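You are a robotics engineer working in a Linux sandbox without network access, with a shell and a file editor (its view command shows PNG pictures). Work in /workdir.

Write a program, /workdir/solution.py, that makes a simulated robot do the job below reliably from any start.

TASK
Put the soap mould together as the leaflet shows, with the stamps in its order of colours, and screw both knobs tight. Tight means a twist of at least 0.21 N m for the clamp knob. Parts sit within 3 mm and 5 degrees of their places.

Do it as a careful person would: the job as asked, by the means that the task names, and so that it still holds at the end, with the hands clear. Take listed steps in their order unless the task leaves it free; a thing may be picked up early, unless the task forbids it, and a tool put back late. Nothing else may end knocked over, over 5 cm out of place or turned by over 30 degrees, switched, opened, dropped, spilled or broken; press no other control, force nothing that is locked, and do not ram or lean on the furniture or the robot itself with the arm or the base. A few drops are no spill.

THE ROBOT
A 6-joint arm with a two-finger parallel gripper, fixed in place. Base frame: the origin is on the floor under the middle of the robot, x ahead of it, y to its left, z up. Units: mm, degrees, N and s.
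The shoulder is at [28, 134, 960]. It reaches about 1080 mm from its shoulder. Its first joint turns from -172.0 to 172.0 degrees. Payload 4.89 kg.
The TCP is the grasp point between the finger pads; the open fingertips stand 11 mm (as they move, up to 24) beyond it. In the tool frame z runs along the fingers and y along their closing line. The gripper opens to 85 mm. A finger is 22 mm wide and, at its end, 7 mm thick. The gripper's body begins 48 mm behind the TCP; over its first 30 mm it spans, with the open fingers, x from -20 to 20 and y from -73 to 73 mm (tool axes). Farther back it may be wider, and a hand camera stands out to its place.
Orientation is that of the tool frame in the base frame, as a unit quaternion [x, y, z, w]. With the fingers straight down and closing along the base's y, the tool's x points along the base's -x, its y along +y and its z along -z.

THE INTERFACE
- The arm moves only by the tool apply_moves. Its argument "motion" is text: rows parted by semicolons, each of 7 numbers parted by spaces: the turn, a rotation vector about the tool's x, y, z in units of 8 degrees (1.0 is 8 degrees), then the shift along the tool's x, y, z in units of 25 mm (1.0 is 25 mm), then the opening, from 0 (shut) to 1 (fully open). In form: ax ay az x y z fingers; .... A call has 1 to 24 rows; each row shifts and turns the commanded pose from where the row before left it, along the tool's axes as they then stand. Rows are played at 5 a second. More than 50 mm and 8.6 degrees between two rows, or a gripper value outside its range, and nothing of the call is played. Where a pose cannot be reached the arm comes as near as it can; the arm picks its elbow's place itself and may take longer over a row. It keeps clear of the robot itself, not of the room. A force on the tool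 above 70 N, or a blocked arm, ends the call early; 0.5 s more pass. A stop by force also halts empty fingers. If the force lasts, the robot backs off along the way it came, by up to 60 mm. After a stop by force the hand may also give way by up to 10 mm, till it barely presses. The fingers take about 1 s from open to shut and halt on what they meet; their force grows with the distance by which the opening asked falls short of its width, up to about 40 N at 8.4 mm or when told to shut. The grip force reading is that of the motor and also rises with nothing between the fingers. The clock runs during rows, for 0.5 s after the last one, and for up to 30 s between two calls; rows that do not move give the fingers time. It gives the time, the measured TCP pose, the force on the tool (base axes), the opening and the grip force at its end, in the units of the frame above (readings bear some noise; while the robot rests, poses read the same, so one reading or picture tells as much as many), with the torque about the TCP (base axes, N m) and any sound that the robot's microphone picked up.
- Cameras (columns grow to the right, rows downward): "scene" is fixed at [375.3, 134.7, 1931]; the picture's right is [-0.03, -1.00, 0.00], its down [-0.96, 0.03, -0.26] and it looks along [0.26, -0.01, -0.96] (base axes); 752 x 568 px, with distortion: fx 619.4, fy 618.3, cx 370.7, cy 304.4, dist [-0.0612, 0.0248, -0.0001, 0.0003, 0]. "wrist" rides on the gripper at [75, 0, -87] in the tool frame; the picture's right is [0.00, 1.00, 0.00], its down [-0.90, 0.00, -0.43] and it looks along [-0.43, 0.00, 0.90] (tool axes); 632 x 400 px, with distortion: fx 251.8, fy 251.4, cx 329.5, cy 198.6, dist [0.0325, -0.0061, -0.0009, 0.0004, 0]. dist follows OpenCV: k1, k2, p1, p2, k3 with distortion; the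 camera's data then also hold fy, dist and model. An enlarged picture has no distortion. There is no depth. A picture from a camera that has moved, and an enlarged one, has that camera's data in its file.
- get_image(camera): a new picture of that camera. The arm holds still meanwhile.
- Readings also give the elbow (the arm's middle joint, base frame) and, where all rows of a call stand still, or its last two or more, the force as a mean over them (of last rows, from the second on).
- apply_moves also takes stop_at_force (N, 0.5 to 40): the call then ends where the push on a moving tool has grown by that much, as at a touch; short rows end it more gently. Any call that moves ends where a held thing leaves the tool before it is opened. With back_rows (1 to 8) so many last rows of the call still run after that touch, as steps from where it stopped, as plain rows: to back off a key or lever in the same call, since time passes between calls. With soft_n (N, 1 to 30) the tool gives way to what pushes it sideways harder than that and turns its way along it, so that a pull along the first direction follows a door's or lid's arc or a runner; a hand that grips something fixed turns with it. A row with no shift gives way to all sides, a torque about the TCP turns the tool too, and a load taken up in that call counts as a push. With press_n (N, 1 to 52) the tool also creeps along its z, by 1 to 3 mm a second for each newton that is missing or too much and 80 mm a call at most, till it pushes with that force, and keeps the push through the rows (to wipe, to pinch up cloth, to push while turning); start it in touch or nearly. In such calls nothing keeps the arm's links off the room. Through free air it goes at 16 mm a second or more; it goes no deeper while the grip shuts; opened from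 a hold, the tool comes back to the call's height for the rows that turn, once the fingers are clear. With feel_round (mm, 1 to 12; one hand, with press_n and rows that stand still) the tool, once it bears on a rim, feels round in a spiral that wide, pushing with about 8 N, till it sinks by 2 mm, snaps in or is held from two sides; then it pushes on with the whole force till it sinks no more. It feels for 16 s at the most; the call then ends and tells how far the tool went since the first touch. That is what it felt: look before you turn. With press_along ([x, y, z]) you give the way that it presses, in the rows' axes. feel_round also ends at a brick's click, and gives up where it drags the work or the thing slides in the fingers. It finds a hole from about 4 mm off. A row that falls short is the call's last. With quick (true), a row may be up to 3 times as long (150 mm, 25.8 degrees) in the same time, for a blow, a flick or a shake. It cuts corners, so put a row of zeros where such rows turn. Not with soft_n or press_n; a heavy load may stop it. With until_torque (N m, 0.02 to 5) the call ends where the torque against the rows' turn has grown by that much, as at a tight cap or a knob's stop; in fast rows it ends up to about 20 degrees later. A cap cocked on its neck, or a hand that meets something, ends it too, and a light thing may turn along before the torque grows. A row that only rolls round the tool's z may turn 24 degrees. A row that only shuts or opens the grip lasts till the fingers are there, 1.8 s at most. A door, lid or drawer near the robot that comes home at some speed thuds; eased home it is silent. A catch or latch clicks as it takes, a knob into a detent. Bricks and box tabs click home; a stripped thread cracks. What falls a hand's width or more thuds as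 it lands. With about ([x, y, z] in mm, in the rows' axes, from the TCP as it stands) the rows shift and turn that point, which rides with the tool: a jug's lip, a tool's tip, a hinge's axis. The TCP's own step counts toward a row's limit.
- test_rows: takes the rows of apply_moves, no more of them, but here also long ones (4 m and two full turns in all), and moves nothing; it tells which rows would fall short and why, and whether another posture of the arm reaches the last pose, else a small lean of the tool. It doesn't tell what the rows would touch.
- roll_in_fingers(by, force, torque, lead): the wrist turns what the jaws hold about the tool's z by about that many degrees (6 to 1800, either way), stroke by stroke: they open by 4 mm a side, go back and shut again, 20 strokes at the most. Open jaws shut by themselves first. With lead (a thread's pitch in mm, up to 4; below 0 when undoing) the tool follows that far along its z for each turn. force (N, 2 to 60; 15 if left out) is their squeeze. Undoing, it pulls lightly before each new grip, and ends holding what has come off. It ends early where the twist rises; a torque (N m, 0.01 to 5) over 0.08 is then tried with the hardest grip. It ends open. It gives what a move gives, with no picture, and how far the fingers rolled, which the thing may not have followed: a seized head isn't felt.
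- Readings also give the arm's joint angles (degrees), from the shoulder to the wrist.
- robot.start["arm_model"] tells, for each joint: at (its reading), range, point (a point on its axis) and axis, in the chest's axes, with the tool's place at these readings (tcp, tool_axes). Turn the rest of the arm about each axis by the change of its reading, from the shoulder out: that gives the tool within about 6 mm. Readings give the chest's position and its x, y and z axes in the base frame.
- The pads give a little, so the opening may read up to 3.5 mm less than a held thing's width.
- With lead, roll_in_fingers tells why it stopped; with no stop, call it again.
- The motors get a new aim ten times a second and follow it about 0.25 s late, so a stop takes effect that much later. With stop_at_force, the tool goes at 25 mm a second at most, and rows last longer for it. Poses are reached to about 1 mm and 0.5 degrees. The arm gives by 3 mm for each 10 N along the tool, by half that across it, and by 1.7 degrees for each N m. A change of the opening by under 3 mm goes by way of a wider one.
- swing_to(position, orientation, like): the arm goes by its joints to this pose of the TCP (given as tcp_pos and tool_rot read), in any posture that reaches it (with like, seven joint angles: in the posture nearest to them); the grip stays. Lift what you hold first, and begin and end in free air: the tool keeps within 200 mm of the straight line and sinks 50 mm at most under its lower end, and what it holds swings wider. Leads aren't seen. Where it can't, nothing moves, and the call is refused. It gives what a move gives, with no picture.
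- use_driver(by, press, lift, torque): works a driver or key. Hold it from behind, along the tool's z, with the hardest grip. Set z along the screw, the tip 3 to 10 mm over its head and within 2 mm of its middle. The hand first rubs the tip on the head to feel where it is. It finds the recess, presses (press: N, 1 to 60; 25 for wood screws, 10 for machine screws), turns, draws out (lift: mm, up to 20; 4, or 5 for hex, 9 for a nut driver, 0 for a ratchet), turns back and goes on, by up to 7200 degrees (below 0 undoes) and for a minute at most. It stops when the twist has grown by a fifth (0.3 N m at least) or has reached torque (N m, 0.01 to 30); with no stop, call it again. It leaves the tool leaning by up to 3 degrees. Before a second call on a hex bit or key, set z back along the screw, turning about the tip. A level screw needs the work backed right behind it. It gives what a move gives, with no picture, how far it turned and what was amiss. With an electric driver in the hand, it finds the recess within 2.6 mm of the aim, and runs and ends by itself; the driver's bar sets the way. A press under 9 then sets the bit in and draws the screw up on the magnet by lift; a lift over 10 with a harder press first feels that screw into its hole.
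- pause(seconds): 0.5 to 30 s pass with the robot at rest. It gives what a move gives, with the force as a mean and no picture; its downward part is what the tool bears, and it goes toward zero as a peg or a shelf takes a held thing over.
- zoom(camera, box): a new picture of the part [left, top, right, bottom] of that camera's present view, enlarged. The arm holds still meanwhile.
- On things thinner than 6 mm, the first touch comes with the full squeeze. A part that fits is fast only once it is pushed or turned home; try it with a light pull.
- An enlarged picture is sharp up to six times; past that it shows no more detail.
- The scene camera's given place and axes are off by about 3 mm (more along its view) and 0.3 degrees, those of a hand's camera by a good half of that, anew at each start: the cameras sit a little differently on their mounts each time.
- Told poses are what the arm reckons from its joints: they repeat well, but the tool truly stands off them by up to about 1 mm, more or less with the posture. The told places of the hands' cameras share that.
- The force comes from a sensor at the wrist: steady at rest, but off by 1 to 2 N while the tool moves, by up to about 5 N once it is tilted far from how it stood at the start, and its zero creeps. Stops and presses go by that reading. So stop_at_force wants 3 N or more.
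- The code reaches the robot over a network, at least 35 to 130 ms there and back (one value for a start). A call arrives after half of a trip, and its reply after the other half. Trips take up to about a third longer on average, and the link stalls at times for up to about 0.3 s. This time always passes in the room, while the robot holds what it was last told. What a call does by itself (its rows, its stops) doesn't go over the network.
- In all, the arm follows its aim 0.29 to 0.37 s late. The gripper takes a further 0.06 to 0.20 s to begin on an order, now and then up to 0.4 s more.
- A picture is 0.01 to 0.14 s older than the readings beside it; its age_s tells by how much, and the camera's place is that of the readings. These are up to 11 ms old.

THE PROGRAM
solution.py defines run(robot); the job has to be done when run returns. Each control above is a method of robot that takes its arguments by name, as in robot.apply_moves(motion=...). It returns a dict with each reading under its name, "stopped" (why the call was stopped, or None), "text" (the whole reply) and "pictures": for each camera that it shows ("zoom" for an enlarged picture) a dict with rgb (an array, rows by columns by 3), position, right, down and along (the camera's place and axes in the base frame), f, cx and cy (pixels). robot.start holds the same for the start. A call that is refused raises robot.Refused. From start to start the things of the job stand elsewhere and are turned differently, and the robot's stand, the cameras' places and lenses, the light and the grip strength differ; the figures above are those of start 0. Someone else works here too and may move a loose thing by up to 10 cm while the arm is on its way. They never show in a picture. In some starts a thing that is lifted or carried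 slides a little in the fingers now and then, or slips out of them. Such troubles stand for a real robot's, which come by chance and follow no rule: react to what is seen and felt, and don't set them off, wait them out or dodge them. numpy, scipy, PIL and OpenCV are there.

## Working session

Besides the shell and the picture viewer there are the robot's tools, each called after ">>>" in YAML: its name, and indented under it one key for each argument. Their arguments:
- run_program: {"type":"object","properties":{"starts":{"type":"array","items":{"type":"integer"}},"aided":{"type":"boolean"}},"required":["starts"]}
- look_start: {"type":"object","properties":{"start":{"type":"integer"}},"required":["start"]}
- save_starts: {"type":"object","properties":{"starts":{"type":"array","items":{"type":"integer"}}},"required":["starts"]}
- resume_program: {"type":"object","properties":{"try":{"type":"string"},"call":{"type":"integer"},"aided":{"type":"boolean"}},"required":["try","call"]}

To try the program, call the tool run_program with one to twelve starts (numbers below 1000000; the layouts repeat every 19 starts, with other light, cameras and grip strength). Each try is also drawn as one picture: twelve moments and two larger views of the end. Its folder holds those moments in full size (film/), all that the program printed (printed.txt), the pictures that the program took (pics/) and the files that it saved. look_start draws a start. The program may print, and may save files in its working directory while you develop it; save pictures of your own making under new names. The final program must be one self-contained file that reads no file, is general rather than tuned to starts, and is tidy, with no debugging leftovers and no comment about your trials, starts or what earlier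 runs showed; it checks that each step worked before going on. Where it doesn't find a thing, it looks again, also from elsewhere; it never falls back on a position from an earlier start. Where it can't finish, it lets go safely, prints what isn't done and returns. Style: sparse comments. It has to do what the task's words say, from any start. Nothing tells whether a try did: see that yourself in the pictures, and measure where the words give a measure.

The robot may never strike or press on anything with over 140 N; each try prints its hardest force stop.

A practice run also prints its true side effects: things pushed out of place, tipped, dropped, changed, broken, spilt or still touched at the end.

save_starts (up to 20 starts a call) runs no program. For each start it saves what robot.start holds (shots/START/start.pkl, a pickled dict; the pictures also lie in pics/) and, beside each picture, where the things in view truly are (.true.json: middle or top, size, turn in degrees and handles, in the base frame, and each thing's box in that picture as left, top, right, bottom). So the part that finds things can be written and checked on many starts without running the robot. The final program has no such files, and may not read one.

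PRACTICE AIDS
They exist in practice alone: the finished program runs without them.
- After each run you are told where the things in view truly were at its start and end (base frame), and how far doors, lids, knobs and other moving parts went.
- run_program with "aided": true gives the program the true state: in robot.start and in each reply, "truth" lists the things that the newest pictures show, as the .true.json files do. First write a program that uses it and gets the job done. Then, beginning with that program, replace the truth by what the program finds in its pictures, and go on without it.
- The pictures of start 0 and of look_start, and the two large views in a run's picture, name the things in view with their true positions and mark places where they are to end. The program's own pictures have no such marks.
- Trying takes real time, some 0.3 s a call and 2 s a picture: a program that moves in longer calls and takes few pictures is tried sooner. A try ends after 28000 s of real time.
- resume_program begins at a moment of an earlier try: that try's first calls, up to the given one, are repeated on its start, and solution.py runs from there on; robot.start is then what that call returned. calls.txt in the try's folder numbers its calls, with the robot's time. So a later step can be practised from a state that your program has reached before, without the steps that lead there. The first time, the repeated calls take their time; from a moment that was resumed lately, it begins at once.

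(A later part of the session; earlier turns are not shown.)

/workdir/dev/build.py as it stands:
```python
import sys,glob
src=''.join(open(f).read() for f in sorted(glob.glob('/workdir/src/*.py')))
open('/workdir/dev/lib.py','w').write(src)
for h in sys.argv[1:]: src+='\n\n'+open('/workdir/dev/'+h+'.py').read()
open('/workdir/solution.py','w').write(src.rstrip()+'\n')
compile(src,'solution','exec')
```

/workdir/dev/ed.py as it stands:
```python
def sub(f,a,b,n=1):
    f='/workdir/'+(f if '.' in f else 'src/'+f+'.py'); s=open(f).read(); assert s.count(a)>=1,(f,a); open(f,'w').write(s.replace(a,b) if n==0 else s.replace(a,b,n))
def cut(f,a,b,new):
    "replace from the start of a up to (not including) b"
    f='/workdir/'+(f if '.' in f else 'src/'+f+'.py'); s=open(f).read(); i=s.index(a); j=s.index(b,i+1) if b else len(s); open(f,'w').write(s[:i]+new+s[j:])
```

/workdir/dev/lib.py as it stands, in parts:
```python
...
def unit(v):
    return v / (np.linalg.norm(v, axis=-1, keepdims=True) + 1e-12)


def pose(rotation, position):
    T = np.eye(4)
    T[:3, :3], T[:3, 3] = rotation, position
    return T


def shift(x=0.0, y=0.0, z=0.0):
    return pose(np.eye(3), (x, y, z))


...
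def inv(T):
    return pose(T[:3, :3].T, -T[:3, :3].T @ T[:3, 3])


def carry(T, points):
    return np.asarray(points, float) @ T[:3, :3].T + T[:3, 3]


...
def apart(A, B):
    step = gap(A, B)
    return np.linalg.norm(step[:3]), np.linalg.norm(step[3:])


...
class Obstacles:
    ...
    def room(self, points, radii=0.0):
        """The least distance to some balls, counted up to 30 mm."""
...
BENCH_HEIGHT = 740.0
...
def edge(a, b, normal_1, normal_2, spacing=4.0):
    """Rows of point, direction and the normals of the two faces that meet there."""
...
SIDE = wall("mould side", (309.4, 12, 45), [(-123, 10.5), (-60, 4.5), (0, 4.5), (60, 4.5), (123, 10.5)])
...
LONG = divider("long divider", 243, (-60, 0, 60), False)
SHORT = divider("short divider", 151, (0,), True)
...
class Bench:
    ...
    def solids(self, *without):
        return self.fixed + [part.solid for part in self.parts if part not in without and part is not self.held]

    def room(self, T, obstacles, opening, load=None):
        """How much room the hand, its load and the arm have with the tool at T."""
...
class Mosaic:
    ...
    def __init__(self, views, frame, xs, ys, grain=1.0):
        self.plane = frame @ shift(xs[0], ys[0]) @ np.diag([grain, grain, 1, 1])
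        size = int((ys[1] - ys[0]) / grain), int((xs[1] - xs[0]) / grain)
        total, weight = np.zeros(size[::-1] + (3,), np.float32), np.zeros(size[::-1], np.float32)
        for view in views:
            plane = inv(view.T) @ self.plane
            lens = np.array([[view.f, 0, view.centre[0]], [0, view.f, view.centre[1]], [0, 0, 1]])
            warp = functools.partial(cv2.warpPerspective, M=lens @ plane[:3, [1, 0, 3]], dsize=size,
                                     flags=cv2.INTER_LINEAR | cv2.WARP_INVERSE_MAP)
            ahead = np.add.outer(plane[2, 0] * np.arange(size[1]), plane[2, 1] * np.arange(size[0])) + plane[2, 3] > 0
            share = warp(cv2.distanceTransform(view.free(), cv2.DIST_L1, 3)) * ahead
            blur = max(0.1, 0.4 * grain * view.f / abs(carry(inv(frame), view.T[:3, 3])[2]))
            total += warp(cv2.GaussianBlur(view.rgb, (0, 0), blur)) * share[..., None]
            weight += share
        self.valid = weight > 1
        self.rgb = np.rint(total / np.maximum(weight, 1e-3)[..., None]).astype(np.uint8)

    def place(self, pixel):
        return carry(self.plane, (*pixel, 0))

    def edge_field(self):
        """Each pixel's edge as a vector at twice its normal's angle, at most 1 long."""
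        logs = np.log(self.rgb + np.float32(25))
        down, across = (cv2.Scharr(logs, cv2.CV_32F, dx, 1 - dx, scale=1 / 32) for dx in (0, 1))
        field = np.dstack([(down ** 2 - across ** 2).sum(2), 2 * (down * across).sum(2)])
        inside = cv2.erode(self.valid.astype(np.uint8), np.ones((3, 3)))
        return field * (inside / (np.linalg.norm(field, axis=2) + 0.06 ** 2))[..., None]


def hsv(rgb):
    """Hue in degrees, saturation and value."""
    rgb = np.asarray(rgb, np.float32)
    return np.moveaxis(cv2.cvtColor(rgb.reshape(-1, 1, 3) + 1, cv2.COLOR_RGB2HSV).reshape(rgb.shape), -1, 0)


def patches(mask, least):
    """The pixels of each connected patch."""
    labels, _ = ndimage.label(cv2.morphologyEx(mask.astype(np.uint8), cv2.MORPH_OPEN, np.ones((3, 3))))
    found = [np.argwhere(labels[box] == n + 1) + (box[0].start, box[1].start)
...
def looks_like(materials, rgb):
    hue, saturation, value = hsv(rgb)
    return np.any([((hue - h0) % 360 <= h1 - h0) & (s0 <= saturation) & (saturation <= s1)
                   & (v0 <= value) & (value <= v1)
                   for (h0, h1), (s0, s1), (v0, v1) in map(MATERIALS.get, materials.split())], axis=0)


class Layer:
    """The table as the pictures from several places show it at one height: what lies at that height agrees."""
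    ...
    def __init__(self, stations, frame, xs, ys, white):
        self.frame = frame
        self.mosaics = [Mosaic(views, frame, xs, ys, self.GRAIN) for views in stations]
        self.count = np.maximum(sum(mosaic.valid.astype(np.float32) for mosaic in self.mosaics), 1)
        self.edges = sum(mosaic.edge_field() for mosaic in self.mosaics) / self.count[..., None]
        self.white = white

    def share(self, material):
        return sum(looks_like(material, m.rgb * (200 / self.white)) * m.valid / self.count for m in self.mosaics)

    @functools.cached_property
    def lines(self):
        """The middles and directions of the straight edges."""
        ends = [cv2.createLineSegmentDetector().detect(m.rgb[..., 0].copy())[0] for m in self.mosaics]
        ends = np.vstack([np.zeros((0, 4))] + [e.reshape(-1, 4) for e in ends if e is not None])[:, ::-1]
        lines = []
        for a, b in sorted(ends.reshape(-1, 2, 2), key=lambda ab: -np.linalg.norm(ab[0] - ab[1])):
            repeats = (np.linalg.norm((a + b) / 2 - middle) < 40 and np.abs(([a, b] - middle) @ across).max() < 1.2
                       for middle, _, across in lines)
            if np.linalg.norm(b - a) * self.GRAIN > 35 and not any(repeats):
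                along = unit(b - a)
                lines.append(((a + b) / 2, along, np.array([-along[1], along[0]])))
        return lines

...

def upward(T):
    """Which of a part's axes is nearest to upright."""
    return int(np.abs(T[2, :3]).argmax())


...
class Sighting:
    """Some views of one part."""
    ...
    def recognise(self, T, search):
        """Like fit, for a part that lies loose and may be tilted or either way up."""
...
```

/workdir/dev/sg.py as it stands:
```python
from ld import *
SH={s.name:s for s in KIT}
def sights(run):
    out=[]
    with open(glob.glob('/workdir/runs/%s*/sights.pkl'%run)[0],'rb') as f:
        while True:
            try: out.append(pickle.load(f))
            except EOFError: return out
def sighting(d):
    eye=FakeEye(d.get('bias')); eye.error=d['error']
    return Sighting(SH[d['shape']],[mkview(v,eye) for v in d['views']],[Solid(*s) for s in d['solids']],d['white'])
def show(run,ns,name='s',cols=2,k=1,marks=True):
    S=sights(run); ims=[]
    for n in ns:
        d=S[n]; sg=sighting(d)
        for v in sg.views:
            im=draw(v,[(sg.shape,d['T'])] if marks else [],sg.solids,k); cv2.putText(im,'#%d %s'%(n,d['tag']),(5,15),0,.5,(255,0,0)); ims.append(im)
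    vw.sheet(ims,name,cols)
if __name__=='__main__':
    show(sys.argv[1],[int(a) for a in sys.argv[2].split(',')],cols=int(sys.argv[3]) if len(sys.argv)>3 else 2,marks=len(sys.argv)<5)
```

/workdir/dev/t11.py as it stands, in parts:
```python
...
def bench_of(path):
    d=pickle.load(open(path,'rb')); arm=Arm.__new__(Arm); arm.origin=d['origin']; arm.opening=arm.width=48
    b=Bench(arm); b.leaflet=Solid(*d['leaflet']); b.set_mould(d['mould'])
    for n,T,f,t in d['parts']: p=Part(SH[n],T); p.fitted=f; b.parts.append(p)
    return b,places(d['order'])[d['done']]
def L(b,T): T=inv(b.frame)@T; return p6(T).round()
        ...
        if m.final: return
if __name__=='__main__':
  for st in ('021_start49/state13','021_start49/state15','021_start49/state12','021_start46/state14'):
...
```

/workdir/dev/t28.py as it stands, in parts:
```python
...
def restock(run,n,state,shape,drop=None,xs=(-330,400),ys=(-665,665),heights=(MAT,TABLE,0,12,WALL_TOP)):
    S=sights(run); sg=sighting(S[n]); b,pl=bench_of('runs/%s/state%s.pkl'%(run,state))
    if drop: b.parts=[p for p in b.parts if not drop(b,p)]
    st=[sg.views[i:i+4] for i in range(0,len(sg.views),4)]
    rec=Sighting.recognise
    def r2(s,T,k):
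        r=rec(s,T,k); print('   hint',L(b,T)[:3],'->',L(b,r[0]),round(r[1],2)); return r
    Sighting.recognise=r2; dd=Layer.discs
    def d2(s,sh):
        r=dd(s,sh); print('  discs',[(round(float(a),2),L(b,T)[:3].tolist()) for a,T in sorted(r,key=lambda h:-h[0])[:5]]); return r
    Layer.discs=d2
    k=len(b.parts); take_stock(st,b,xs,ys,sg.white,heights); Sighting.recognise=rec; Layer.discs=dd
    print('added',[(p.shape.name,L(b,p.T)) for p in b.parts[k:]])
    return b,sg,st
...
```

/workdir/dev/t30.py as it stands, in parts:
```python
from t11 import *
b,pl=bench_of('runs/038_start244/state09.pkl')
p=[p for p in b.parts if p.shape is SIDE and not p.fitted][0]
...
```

View /workdir/v/s.png

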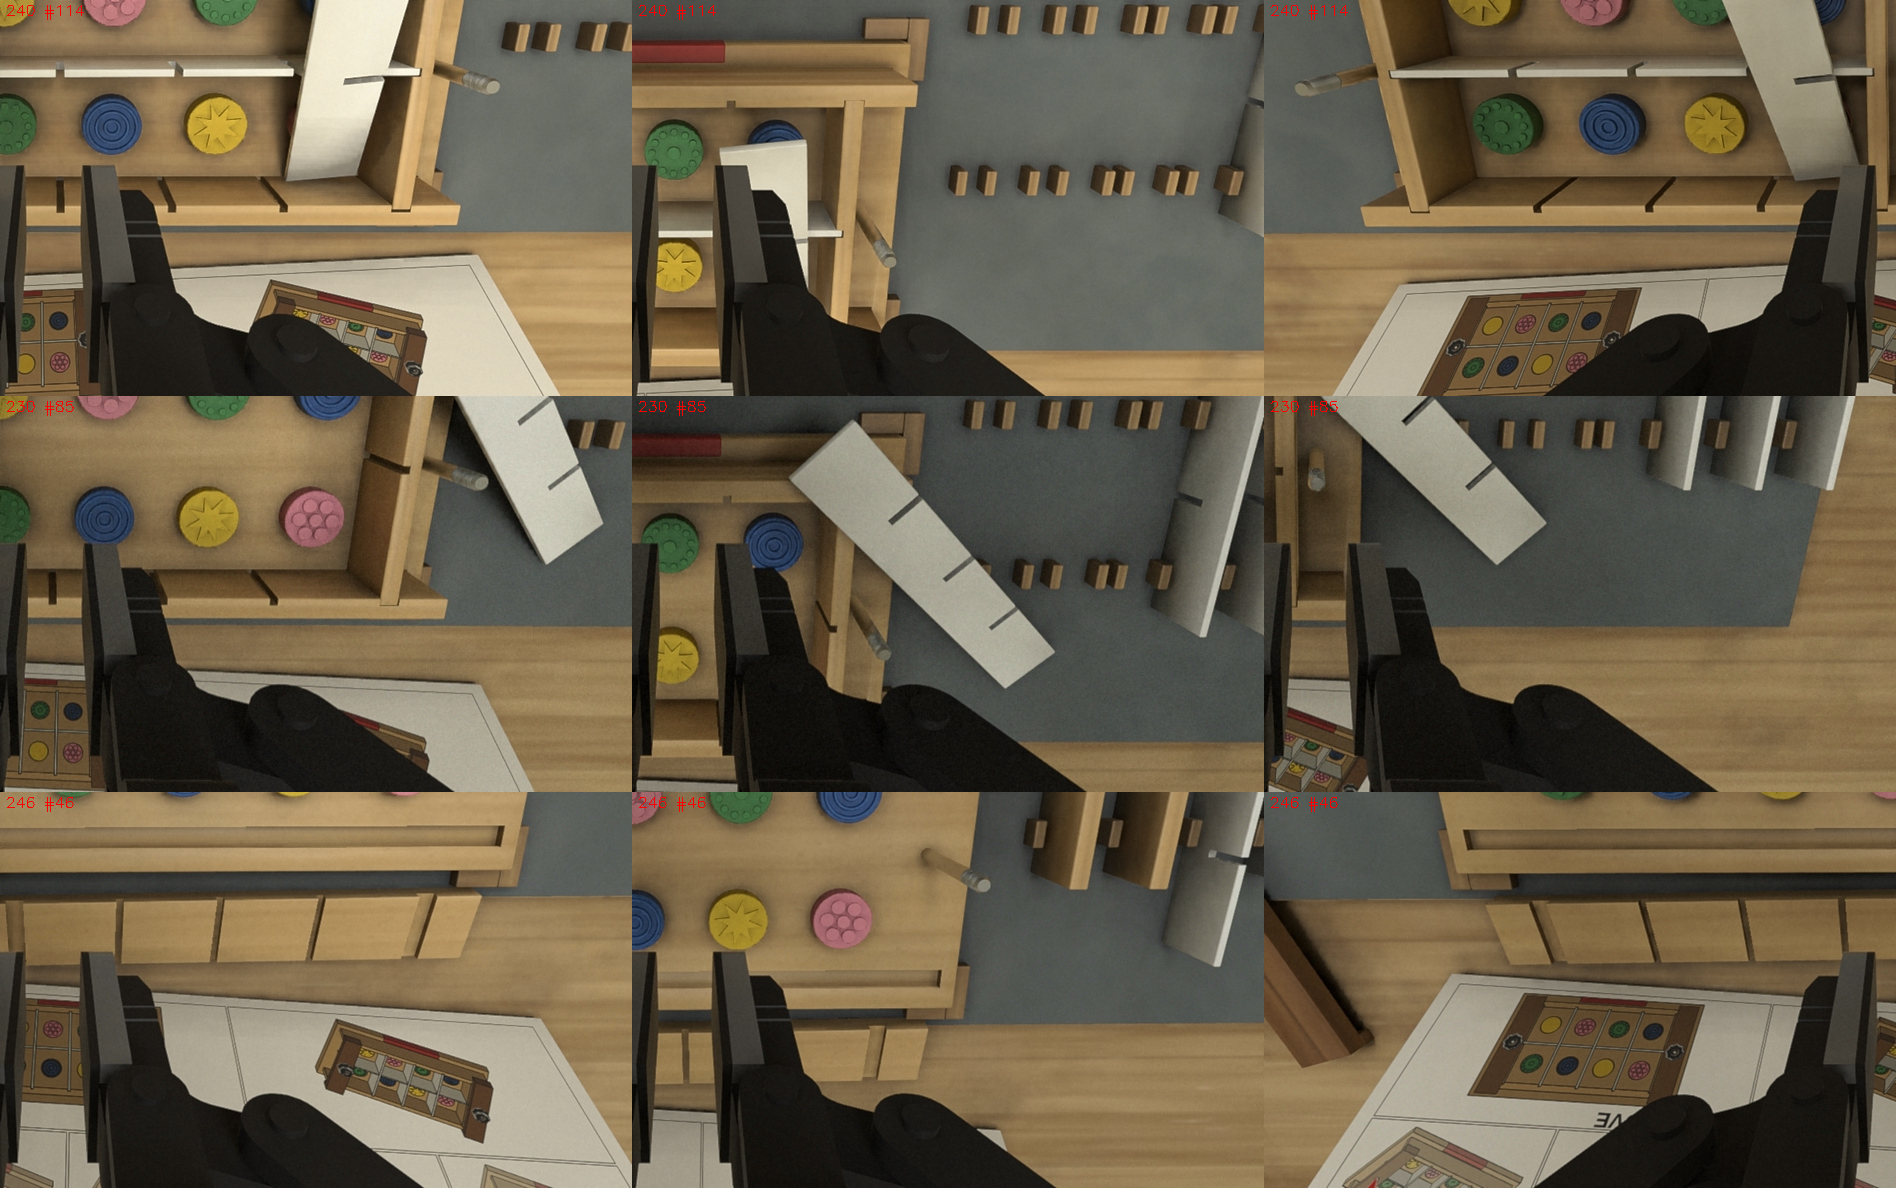

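```bash
cd /workdir; cat > dev/tmp.py <<'EOF'
from ed import *
sub('f_find','''        self.plane = frame @ shift(xs[0], ys[0]) @ np.diag([grain, grain, 1, 1])
''','''        self.plane = frame @ shift(xs[0], ys[0]) @ np.diag([grain, grain, 1, 1])
        self.eye = views[0].T[:3, 3]
''')
sub('f_find','''    def place(self, pixel):
        return carry(self.plane, (*pixel, 0))

    def edge_field(self):
''','''    def place(self, pixel):
        return carry(self.plane, (*pixel, 0))

    def pixels(self, points):
        """Where the sight lines to these points meet the plane."""
        eye, local = (carry(np.linalg.inv(self.plane), some) for some in (self.eye, points))
        return eye[:2] + (local[..., :2] - eye[:2]) * eye[2] / (eye[2] - local[..., 2:])

    def sample(self, image, pixels):
        grid = pixels.astype(np.float32).reshape(len(pixels), -1, 2)
        return cv2.remap(image, grid[..., 1], grid[..., 0], cv2.INTER_LINEAR).reshape(*pixels.shape[:-1], -1)

    @functools.cached_property
    def segments(self):
        """The ends of the straight edges."""
        ends = cv2.createLineSegmentDetector().detect(self.rgb[..., 0].copy())[0]
        return [] if ends is None else list(ends.reshape(-1, 2, 2)[..., ::-1].astype(float))

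    @functools.cached_property
    def edge_field(self):
''')
sub('f_find','''        self.edges = sum(mosaic.edge_field() for mosaic in self.mosaics) / self.count[..., None]
        self.white = white

    def share(self, material):
        return sum(looks_like(material, m.rgb * (200 / self.white)) * m.valid / self.count for m in self.mosaics)
''','''        self.edges = sum(mosaic.edge_field for mosaic in self.mosaics) / self.count[..., None]
        self.white = white

    def masks(self, material):
        return [looks_like(material, mosaic.rgb * (200 / self.white)) & mosaic.valid for mosaic in self.mosaics]

    def share(self, material):
        return sum(mask / self.count for mask in self.masks(material))
''')
sub('f_find','''        ends = [cv2.createLineSegmentDetector().detect(m.rgb[..., 0].copy())[0] for m in self.mosaics]
        ends = np.vstack([np.zeros((0, 4))] + [e.reshape(-1, 4) for e in ends if e is not None])[:, ::-1]
        lines = []
        for a, b in sorted(ends.reshape(-1, 2, 2), key=lambda ab: -np.linalg.norm(ab[0] - ab[1])):
''','''        lines, segments = [], sum((mosaic.segments for mosaic in self.mosaics), [])
        for a, b in sorted(segments, key=lambda ends: -np.linalg.norm(ends[0] - ends[1])):
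''')
sub('f_find','''def upward(T):''','''class Leaning:
    """Finds boards that lie aslant, by edges that the pictures from several places put in mid-air."""

    def __init__(self, layer, shape, obstacles):
        self.mosaics, self.shape, self.obstacles = layer.mosaics, shape, obstacles
        self.maps = [np.dstack([mosaic.edge_field, mask, mosaic.valid]).astype(np.float32)
                     for mosaic, mask in zip(self.mosaics, layer.masks(shape.material))]

    def along(self, a, b, count):
        """The mean edge strength, and the share of the board's colour, along lines from a to b."""
        points, total = np.linspace(a, b, count), 0
        for mosaic, maps in zip(self.mosaics, self.maps):
            pixels = mosaic.pixels(points)
            u, v = np.moveaxis(unit(pixels[-1] - pixels[0]), -1, 0)
            even, odd, colour, seen = np.moveaxis(mosaic.sample(maps, pixels), -1, 0)
            total = total + np.mean([np.maximum(even * (v * v - u * u) - odd * 2 * u * v, 0), colour, seen], axis=1)
        return total[:2] / np.maximum(total[2], 2)

    def score(self, middle, along, across):
        """How well the pictures show the board's wide face, for each of many poses."""
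        long, short = along * self.shape.size[0] / 2, across * self.shape.size[2] / 2
        flanks = [self.along(middle + side - long, middle + side + long, 24)[0] for side in (short, -short)]
        heads = [self.along(middle + end - short, middle + end + short, 6)[0] + 0.1 for end in (long, -long)]
        colour = self.along(middle - 0.9 * long - 0.5 * short, middle + 0.9 * long + 0.5 * short, 16)[1]
        return np.minimum(colour / 0.6, 1) * np.cbrt(np.prod(flanks, 0) * np.sqrt(np.prod(heads, 0)))

    def edges(self):
        """The ends of edges in mid-air: each end of a line in one picture is tried at every height."""
        heights, found = BENCH_HEIGHT + np.arange(0, 130, 3), []
        for mosaic, maps in zip(self.mosaics, self.maps):
            for ends in mosaic.segments:
                beside = ends.mean(0) + np.outer((-3, 3), unit(ends[1] - ends[0])[::-1] * (1, -1))
                sights = [mosaic.place(end) - mosaic.eye for end in ends]
                if np.linalg.norm(sights[0] - sights[1]) > 30 and mosaic.sample(maps, beside)[:, 2].max() > 0.5:
                    a, b = (mosaic.eye + np.outer(heights - mosaic.eye[2], sight / sight[2]) for sight in sights)
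                    a, b = np.repeat(a, len(b), 0), np.tile(b, (len(a), 1))
                    strength = self.along(a, b, 8)[0] - 0.05 * np.abs(unit(b - a)[:, 2])
                    a, b = a[strength.argmax()], b[strength.argmax()]
                    if strength.max() > 0.4 and self.obstacles.room((a + b)[None] / 2) > 3:
                        found.append((a, b))
        return found

    def board(self, a, b):
        """The score and pose of the likeliest board that has this for a part of a long edge."""
        length, thickness, width = self.shape.size
        along, rolls = unit(b - a), np.radians(np.arange(0, 360, 3))[:, None]
        level = unit(np.cross(Z, along))
        ways = np.cos(rolls) * level + np.sin(rolls) * np.cross(along, level)
        strength = self.along(a + width * ways, b + width * ways, 12)[0]
        across = ways[np.argmax(strength * self.along(a + 0.2 * width * ways, b + 0.8 * width * ways, 12)[1])]
        middles = (a + b + width * across) / 2 + np.outer(np.arange(-length / 2, length / 2, 1.5), along)
        best = np.array([middles[self.score(middles, along, across).argmax()], along, across])
        for spread in (2.5, 2.5, 2, 1.5, 1.5, 1, 0.7):
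            noise = np.random.normal(0, spread, (3, 300, 3)) * np.reshape((1, 2 / length, 1 / width), (3, 1, 1))
            middles, alongs, acrosses = best[:, None] + noise * np.linspace(0, 1, 300)[:, None]
            poses = np.array([middles, unit(alongs), unit(np.cross(np.cross(alongs, acrosses), alongs))])
            scores = self.score(*poses)
            best = poses[:, scores.argmax()]
        middle, along, across = best
        T = pose(np.c_[along, np.cross(across, along), across], middle)
        return scores.max(), T @ shift(y=np.sign(T[:3, 1] @ (middle - self.mosaics[0].eye)) * thickness / 2)

    def boards(self):
        return [found for found in itertools.starmap(self.board, self.edges()) if found[0] > 0.3]


def upward(T):''')
EOF
./py dev/tmp.py; python dev/build.py log r; cat > dev/t33.py <<'EOF'
from t11 import *
from sg import sights, sighting
CASES={'240':('038_start240',114,'13',SHORT),'230':('038_start230',85,'12',LONG),'246':('038_start246',43,'08',SIDE),'244':('038_start244',56,'09',SIDE)}
def setup(run,n,state,shape):
    S=sights(run); sg=sighting(S[n]); b,pl=bench_of('runs/%s/state%s.pkl'%(run,state))
    b.parts=[p for p in b.parts if any(apart(p.T,s.T)[0]<4 for s in sg.solids)]
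    return b,sg,[sg.views[i:i+4] for i in range(0,len(sg.views),4)]
if __name__=='__main__':
  for k in sys.argv[1:]:
    run,n,state,shape=CASES[k]; b,sg,st=setup(*CASES[k])
    x,y,_=b.local(st[1][0].T[:3,3])+(150,0,0); t=time.time()
    la=Layer(st,b.frame@shift(z=10),(max(x-260,-330),x+260),(y-270,y+270),sg.white)
    le=Leaning(la,shape,Obstacles(b.solids())); E=le.edges(); t1=time.time()-t
    B=sorted(le.boards(),key=lambda h:-h[0]); print(k,'edges',len(E),'boards',len(B),round(t1,1),round(time.time()-t,1),'s')
    for s,T in B[:6]:
        r=Sighting(shape,sg.views,b.solids(),sg.white).recognise(T,4); print('  %.2f'%s,L(b,T),'->',L(b,r[0]),'%.2f'%r[1])
EOF
./py dev/t33.py 240 230 246 244
```

```text
240 edges 25 boards 15 0.4 2.3 s
  0.89 [  2. -27.  31. 166.  -6.  91.] -> [ -0. -24.  21.  -1.   0.  90.] 0.69
  0.85 [  -2.  -27.   33. -168.   -2.  -92.] -> [  0. -28.  29.  14.  -8. -94.] 0.67
  0.83 [  1.  83.  42. -86.  27.   8.] -> [ 2. 83. 42. 94. 27.  9.] 0.92
  0.83 [   1.   83.   42.  -94.  -27. -172.] -> [   2.   83.   42.  -94.  -27. -171.] 0.92
  0.82 [  0.  83.  42. -85.  26.   8.] -> [ 2. 83. 42. 94. 27.  9.] 0.92
  0.82 [  -0.  -21.   46. -167.   -2.  -88.] -> [ -2. -21.  46.  14.  -4. -90.] 0.57
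230 edges 19 boards 12 0.4 1.9 s
  0.88 [-23. 184.  22. -84.  18.  45.] -> [-22. 185.  23. -89.  18.  45.] 0.94
  0.88 [ -22.  185.   22.  -96.  -18. -135.] -> [ -22.  185.   23.   89.  -18. -135.] 0.94
  0.88 [-22. 184.  22. -85.  18.  45.] -> [-22. 185.  23. -89.  18.  45.] 0.94
  0.88 [ -22.  184.   22.  -95.  -18. -135.] -> [ -22.  185.   23.   89.  -18. -135.] 0.94
  0.87 [ -23.  184.   22.  -95.  -18. -135.] -> [ -22.  185.   23.   89.  -18. -135.] 0.94
  0.87 [ -23.  184.   22.  -96.  -18. -135.] -> [ -22.  185.   23.   89.  -18. -135.] 0.94
246 edges 58 boards 33 1.0 5.8 s
  0.83 [109.  72.  -3.  16.   0. -90.] -> [109.  76.  -3.  17.   1. -89.] 0.20
  0.76 [-83. -19. -18. 165.  -2. -90.] -> [-84. -21. -24. -15.  -2. -90.] 0.54
  0.73 [-82. -20. -13. 167.  -0. -90.] -> [-83. -20. -19. 164.  -4. -89.] 0.45
  0.71 [ 136.   -1.  -15. -101.    0.  -90.] -> [137.  -1. -15.  77.   0. -89.] 0.96
  0.65 [138.  -1. -19. -82.   2.  90.] -> [137.  -1. -15. 103.  -0.  91.] 0.96
  0.64 [ -88.  -16.  -16. -180.   -0.  -90.] -> [ -90.  -13.  -17. -180.   -0.  -90.] 0.32
244 edges 54 boards 42 0.7 5.0 s
  0.84 [-113. -105.   -2.  -57.   -0.  -90.] -> [-113. -105.   -2.  -59.    0.  -90.] 0.94
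  0.84 [-113. -105.   -1.  -59.    0.  -90.] -> [-113. -105.   -2.  -59.    0.  -90.] 0.94
  0.83 [-113. -105.   -2. -119.    0.   90.] -> [-113. -105.   -2. -121.   -0.   90.] 0.94
  0.83 [-113. -105.   -2. -118.    0.   90.] -> [-113. -105.   -2. -121.   -0.   90.] 0.94
  0.83 [ -76.   87.   -4. -135.  -68. -133.] -> [ -74.   92.  -13.   43.  -67. -131.] 0.43
  0.83 [-113. -104.   -2.  -63.   -0.  -90.] -> [-113. -105.   -2.  -59.    0.  -90.] 0.94
```

```bash
cd /workdir && wc -l src/* && cat src/a_geometry.py src/b_kit.py
```

```text
   164 src/a_geometry.py
   183 src/b_kit.py
   149 src/c_arm.py
   247 src/d_vision.py
   139 src/e_bench.py
   461 src/f_find.py
   286 src/g_plan.py
   553 src/h_job.py
  2182 total
"""Assembles the soap mould from its leaflet. Units: mm, degrees, N; poses are 4 x 4 matrices."""
import functools
import itertools

import cv2
import numpy as np
from scipy import ndimage, optimize
from scipy.spatial.transform import Rotation

X, Y, Z = np.eye(3)


class Trouble(Exception):
    """A step went wrong in a way that a new look and a new try may mend."""


class Jam(Trouble):
    """A part was offered to its place and did not go in."""


# ---------------------------------------------------------------- poses

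def unit(v):
    return v / (np.linalg.norm(v, axis=-1, keepdims=True) + 1e-12)


def pose(rotation, position):
    T = np.eye(4)
    T[:3, :3], T[:3, 3] = rotation, position
    return T


def shift(x=0.0, y=0.0, z=0.0):
    return pose(np.eye(3), (x, y, z))


def turn(axis, degrees):
    return pose(cv2.Rodrigues(np.radians(degrees) * np.asarray(axis, float))[0], 0)


def twist(step):
    """The pose of a shift and a rotation vector in degrees."""
    return shift(*step[:3]) @ turn(step[3:], 1)


def inv(T):
    return pose(T[:3, :3].T, -T[:3, :3].T @ T[:3, 3])


def carry(T, points):
    return np.asarray(points, float) @ T[:3, :3].T + T[:3, 3]


def gap(A, B):
    """Shift and rotation vector from A to B, in A's axes."""
    D = inv(A) @ B
    return np.r_[D[:3, 3], Rotation.from_matrix(D[:3, :3]).as_rotvec(degrees=True)]


def apart(A, B):
    step = gap(A, B)
    return np.linalg.norm(step[:3]), np.linalg.norm(step[3:])


def angle(u, v):
    return np.degrees(np.arccos(np.clip(unit(u) @ unit(v), -1, 1)))


def bearing(v):
    return np.degrees(np.arctan2(v[1], v[0]))


def swing(u, v):
    """The shortest turn that takes direction u to v."""
    axis = np.cross(u, v)
    return turn(unit(axis) if np.linalg.norm(axis) > 1e-9 else X, angle(u, v))


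def about(point, T):
    return shift(*point) @ T @ shift(*-np.asarray(point, float))


def raised(T, height):
    return shift(z=height) @ T


def downward(position, heading, pitch=0.0):
    """A tool pose with the fingers down and the camera's side toward the heading."""
    return shift(*position) @ turn(Z, heading) @ turn(X, 180) @ turn(Y, pitch)


class Solid:
    """A box, or a cylinder round its own z."""

    def __init__(self, T, half, disc=False):
        self.T, self.half, self.disc = T, np.asarray(half, float), disc

    @property
    def top(self):
        return self.T[2, 3] + np.abs(self.T[2, :3]) @ self.half

    def moved(self, T):
        return Solid(T @ self.T, self.half, self.disc)

    def distance(self, points):
        local = np.abs((points - self.T[:3, 3]) @ self.T[:3, :3])
        if self.disc:
            over = np.stack([np.hypot(local[..., 0], local[..., 1]), local[..., 2]], -1) - self.half[1:]
        else:
            over = local - self.half
        return np.sqrt((np.maximum(over, 0) ** 2).sum(-1)) + np.minimum(over.max(-1), 0)

    def entry(self, start, end, grow=0.0):
        """The share of the way from start to end at which a line enters; over 1 if it does not."""
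        local, way = (start - self.T[:3, 3]) @ self.T[:3, :3], (end - start) @ self.T[:3, :3] + 1e-9
        half = self.half * ((0.85, 0.85, 1) if self.disc else 1) + grow
        a, b = (-half - local) / way, (half - local) / way
        enter, leave = np.minimum(a, b).max(-1), np.maximum(a, b).min(-1)
        return np.where((enter < leave) & (leave > 0), enter, np.inf)

    def hides(self, eye, points, grow=0.0):
        return self.entry(eye, points, grow) < 1

    def skin(self, spacing):
        """Points all over the surface."""
        axes = [np.linspace(-h, h, int(np.ceil(2 * h / spacing)) + 1) for h in self.half]
        grid = np.stack(np.meshgrid(*axes, indexing="ij"), -1).reshape(-1, 3)
        grid = grid[(np.abs(grid) >= self.half - 1e-6).any(1)]
        if self.disc:
            grid[:, :2] *= np.minimum(1, self.half[0] / (np.hypot(*grid[:, :2].T) + 1e-9))[:, None]
        return carry(self.T, grid)


def block(xs, ys, zs, disc=False):
    low, high = np.sort([xs, ys, zs], axis=1).T
    return Solid(shift(*(low + high) / 2), (high - low) / 2, disc)


class Obstacles:
    def __init__(self, solids):
        self.solids = solids
        self.poses, self.halves = np.array([s.T for s in solids]), np.array([s.half for s in solids])

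    def room(self, points, radii=0.0):
        """The least distance to some balls, counted up to 30 mm."""
        middle = (points.min(0) + points.max(0)) / 2
        spread = (np.linalg.norm(points - middle, axis=1) + radii).max()
        local = np.einsum("ni,nij->nj", middle - self.poses[:, :3, 3], self.poses[:, :3, :3])
        bounds = np.linalg.norm(np.maximum(np.abs(local) - self.halves, 0), axis=1) - spread
        least = 30.0
        for index in np.argsort(bounds):
            if bounds[index] > least or least < -3:
                break
            least = min(least, (self.solids[index].distance(points) - radii).min())
        return least

    def ground(self, points, depth=120.0):
        """The height of the first surface under each point."""
        middle, spread = points.mean(0), np.ptp(points, axis=0).max()
        shares = [solid.entry(points, points - depth * Z, -1.2)
                  for solid in self.solids if solid.distance(middle) < spread + depth]
        return points[:, 2] + 1.2 - depth * np.clip(np.min(shares + [np.ones(len(points))], axis=0), 0, 1)


# ---------------------------------------------------------------- the kit
# The mould's frame lies in the middle of the base's top face, x pointing away from the red mark.
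# A part's frame lies in its middle, x along its length, z up as it is fitted, slots toward +y.

MAT, TABLE = -18.0, -27.0
MAT_X, MAT_Y = (-238.0, 118.0), (-449.0, 449.0)
TABLE_X, TABLE_Y = (-278.0, 575.0), (-660.0, 660.0)
WALL_TOP = 40.0
STUD_Y, STUD_TOP = 139.0, 68.5
RACK_X, RACK_HEIGHT = (-105, -15), 13.0
RACK_SLOTS = {215: 11, 259: 11, 302: 5, 341: 5, 380: 5, 419: 5}  # places along y and widths
BENCH_HEIGHT = 740.0
HUES = {"green": 125, "blue": 220, "yellow": 47, "pink": 348}
MATERIALS = {  # hue, saturation and value, with the leaflet's paper at 200
    "green": ((105, 155), (0.22, 1), (40, 999)), "blue": ((205, 235), (0.36, 1), (40, 999)),
    "yellow": ((43, 62), (0.47, 1), (70, 999)), "pink": ((315, 359), (0.17, 0.55), (70, 999)),
    "brown": ((10, 29), (0.17, 0.62), (45, 190)), "wood": ((28, 45), (0.14, 0.55), (115, 999)),
    "white": ((0, 360), (0, 0.14), (150, 999)), "black": ((0, 360), (0, 0.5), (0, 72)),
    "brass": ((33, 43), (0.64, 1), (60, 999))}


def edge(a, b, normal_1, normal_2, spacing=4.0):
    """Rows of point, direction and the normals of the two faces that meet there."""
    a, b = np.asarray(a, float), np.asarray(b, float)
    length = np.linalg.norm(b - a)
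    margin = min(1.5, 0.3 * length) / length
    share = np.linspace(margin, 1 - margin, max(3, int(length / spacing)))[:, None]
    return np.hstack([a + share * (b - a), np.tile(np.r_[unit(b - a), normal_1, normal_2], (len(share), 1))])


def ring(centre, radius, slopes=(90, 90), count=24, lobes=0.0):
    """A round edge between two faces whose normals rise by these slopes."""
    turns = np.arange(count) * 2 * np.pi / count

    def rim(t):
        return (radius - lobes * (1 + np.cos(8 * t)))[:, None] * np.c_[np.cos(t), np.sin(t), 0 * t]

    along = unit(rim(turns + 1e-3) - rim(turns - 1e-3))
    normals = [np.cos(slope) * np.cross(along, Z) + np.sin(slope) * Z for slope in np.radians(slopes)]
    return np.hstack([centre + rim(turns), along, *normals])


def marking(xs, ys, spacing=4.0):
    corners = [(xs[i], ys[j], 0) for i, j in ((0, 0), (1, 0), (1, 1), (0, 1))]
    return [edge(a, b, Z, Z, spacing) for a, b in zip(corners, corners[1:] + corners[:1])]


def prism(outline, depth, axes=(X, Y, Z)):
    """The edges of a counter-clockwise outline drawn out along the third axis."""
    u, v, w = axes
    corners = [a * u + b * v for a, b in outline]
    lines = []
    for a, b, c in zip(corners, corners[1:] + corners[:1], corners[2:] + corners[:2]):
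        normal, following = unit(np.cross(b - a, w)), unit(np.cross(c - b, w))
        for face in (w, -w):
            lines.append(edge(a + face * depth / 2, b + face * depth / 2, face, normal))
        if np.cross(normal, following) @ w > 0:
            lines.append(edge(b - w * depth / 2, b + w * depth / 2, normal, following))
    return lines


def slotted(length, width, slots, depth, flipped=False):
    """A rectangle with slots, given as (place, width), in its upper side."""
    outline = [(-length / 2, -width / 2), (length / 2, -width / 2), (length / 2, width / 2)]
    for place, size in sorted(slots, reverse=True):
        outline += [(place + size / 2, width / 2), (place + size / 2, width / 2 - depth),
                    (place - size / 2, width / 2 - depth), (place - size / 2, width / 2)]
    outline.append((-length / 2, width / 2))
    return [(-a, -b) for a, b in outline] if flipped else outline


class Shape:
    def __init__(self, name, size, lines, material, twins=(), disc=False, waist=0.0):
        self.name, self.size, self.material = name, np.array(size, float), material
        self.edges = np.vstack(lines)
        self.line = np.concatenate([[i] * len(rows) for i, rows in enumerate(lines)])
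        self.twins = [np.eye(4)] + list(twins)  # turns that leave it the same
        self.flip = shift(z=2 * waist) @ turn(X, 180)  # the turn that leaves it nearly the same, but upside down
        self.disc, self.thin = disc, size[1] < 6
        self.solid = Solid(np.eye(4), self.size / 2, disc)

    def stray(self, A, B):
        """How far any corner moves from one pose to the other."""
        corners = self.solid.skin(400)
        return np.linalg.norm(carry(A, corners) - carry(B, corners), axis=1).max()


def wall(name, size, slots):
    lines = prism(slotted(size[0], size[1], slots, 4), size[2])
    return Shape(name, size, lines, "wood", [turn(Y, 180)])


def divider(name, length, places, from_below):
    outline = slotted(length, 40, [(place, 4.5) for place in places], 20, from_below)
    return Shape(name, (length, 4, 40), prism(outline, 4, (X, Z, -Y)), "white", [turn(Z, 180)])


def clamp_bar():
    lines = prism(slotted(185.4, 19.5, [(0, 169.5)], 7.5, True), 36, (X, Z, -Y))
    lines += [ring(9.75 * Z, 4.85), ring(-2.25 * Z, 4.85, (-90, -90))]
    return Shape("clamp bar", (185.4, 36, 19.5), lines, "brown", [turn(Z, 180)], waist=3.75)


def stamp(colour):
    lines = [ring(4.5 * Z, 17, (90, 0), 48), ring(-6 * Z, 17, (-90, 0), 48)]
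    return Shape(colour + " stamp", (34, 34, 12), lines, colour, [turn(Z, a) for a in range(15, 360, 15)], True, -0.75)


def knob():
    lines = [ring(9 * Z, 6.05), ring(9 * Z, 4.3), ring(-9 * Z, 4.3, (-90, -90)), ring(-9 * Z, 11.25, (0, -90), 40)]
    lines += [ring(z * Z, radius, slopes, 64, 0.96) for z, radius, slopes in (
        (8.9, 14.6, (90, 45)), (7.3, 16, (45, 0)), (-4.7, 16, (0, -45)), (-6.3, 14.6, (-45, -90)))]
    return Shape("knob", (32, 32, 18), lines, "black brass", [turn(Z, a) for a in range(45, 360, 45)], True, 1.3)


def mould_base():
    lines = marking((-97.9, 97.9), (-164.8, 164.8), 8) + marking((-97.9, -87.9), (-59.4, 59.4))[:3]
    for x in (-78, 78):
        lines += marking((x - 6.1, x + 6.1), (-155.6, 155.6), 8)
    lines += [ring((x, y, 6.45), 3, count=16) for x, y in PEGS]
    lines += [ring((0, y, STUD_TOP), 3, count=16) for y in (-STUD_Y, STUD_Y)]
    base = Shape("base", (196, 330, 18), lines, "wood")
    base.solid = block((-98, 98), (-165, 165), (MAT, 0))
    return base


def leaflet_pose(x, y, yaw):
    """The leaflet standing with the middle of its foot at x, y; its own x runs to the right, its y up."""
    return shift(x, y, TABLE + 5) @ turn(Z, yaw - 90) @ turn(X, 60) @ shift(y=148.5)


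PEGS = [(x, y) for x in (37, -37) for y in (90, 30, -30, -90)]  # in the leaflet's reading order
SIDE = wall("mould side", (309.4, 12, 45), [(-123, 10.5), (-60, 4.5), (0, 4.5), (60, 4.5), (123, 10.5)])
END = wall("mould end", (151, 10, 40), [(0, 4.5)])
LONG = divider("long divider", 243, (-60, 0, 60), False)
SHORT = divider("short divider", 151, (0,), True)
BOARDS = (SIDE, END, LONG, SHORT)
BAR, KNOB, BASE = clamp_bar(), knob(), mould_base()
STAMPS = {colour: stamp(colour) for colour in HUES}
LEAFLET = Shape("leaflet", (420, 297, 2), marking((-210, 210), (-148.5, 148.5), 10), "white")
LEAFLET_ROOM = block((-290, 290), (-150, 170), (-200, 35)).moved(leaflet_pose(150, 0, 0))  # where the leaflet may stand
KIT = {SIDE: 2, END: 2, LONG: 1, SHORT: 3, BAR: 2, KNOB: 2, **{shape: 2 for shape in STAMPS.values()}}


class Place:
    """Where a part belongs, and how far above that it meets its peg, slot or stud.

    A board goes in corner first: tipping holds its roll and pitch and how far short of the slot's corner it starts.
    """

    def __init__(self, shape, T, mouth, tipping=None):
        self.shape, self.T, self.mouth, self.tipping = shape, T, mouth, tipping


def places(order):
    """The leaflet's steps, given its order of colours."""
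    return ([Place(STAMPS[colour], shift(x, y, 6), 6.5) for colour, (x, y) in zip(order, PEGS)]
            + [Place(SIDE, shift(78 * s, 0, 17.5) @ turn(Z, 90 * s), 5, (8, 1, 1.8, 1.8)) for s in (1, -1)]
            + [Place(END, shift(0, 123 * s, 20) @ turn(Z, 90 + 90 * s), 40, (8, 2, 1.5, 1.8)) for s in (1, -1)]
            + [Place(LONG, shift(0, 0, 20) @ turn(Z, 90), 40, (10, 1.3, 1.5, 1.6))]
            + [Place(SHORT, shift(0, y, 20), 40, (10, 2, 1.5, 1.6)) for y in (0, 60, -60)]
            + [Place(BAR, shift(0, STUD_Y * s, 42.25), STUD_TOP - 40) for s in (1, -1)]
            + [Place(KNOB, shift(0, STUD_Y * s, 61), STUD_TOP - 52) for s in (1, -1)])


def surroundings():
    """The table and the walls round it."""
    return ([block(TABLE_X, TABLE_Y, (TABLE - 60, TABLE)), block((TABLE_X[1] + 10, 800), (-800, 800), (-800, 1500))]
            + [block((-1500, 800), (sign * 672, sign * 900), (-800, 1500)) for sign in (-1, 1)])


def fixtures():
    """The mat, the base and the rack, in the mould's frame."""
    solids = [block(MAT_X, MAT_Y, (TABLE - 5, MAT)), BASE.solid]
    for sign in (-1, 1):
        solids.append(block((-4, 4), (sign * STUD_Y - 4, sign * STUD_Y + 4), (0, STUD_TOP), True))
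        solids += [block((x * 74, x * 111), (sign * 140, sign * 178), (MAT, MAT + 10)) for x in (-1, 1)]
    solids += [block((x - 3.5, x + 3.5), (y - 3.5, y + 3.5), (0, 6.5), True) for x, y in PEGS]
    for x, (y, slot), s in itertools.product(RACK_X, RACK_SLOTS.items(), (-1, 1)):
        solids.append(block((x - 8, x + 8), (y + s * slot / 2, y + s * (slot / 2 + 7)), (MAT, MAT + RACK_HEIGHT)))
    return solids
```

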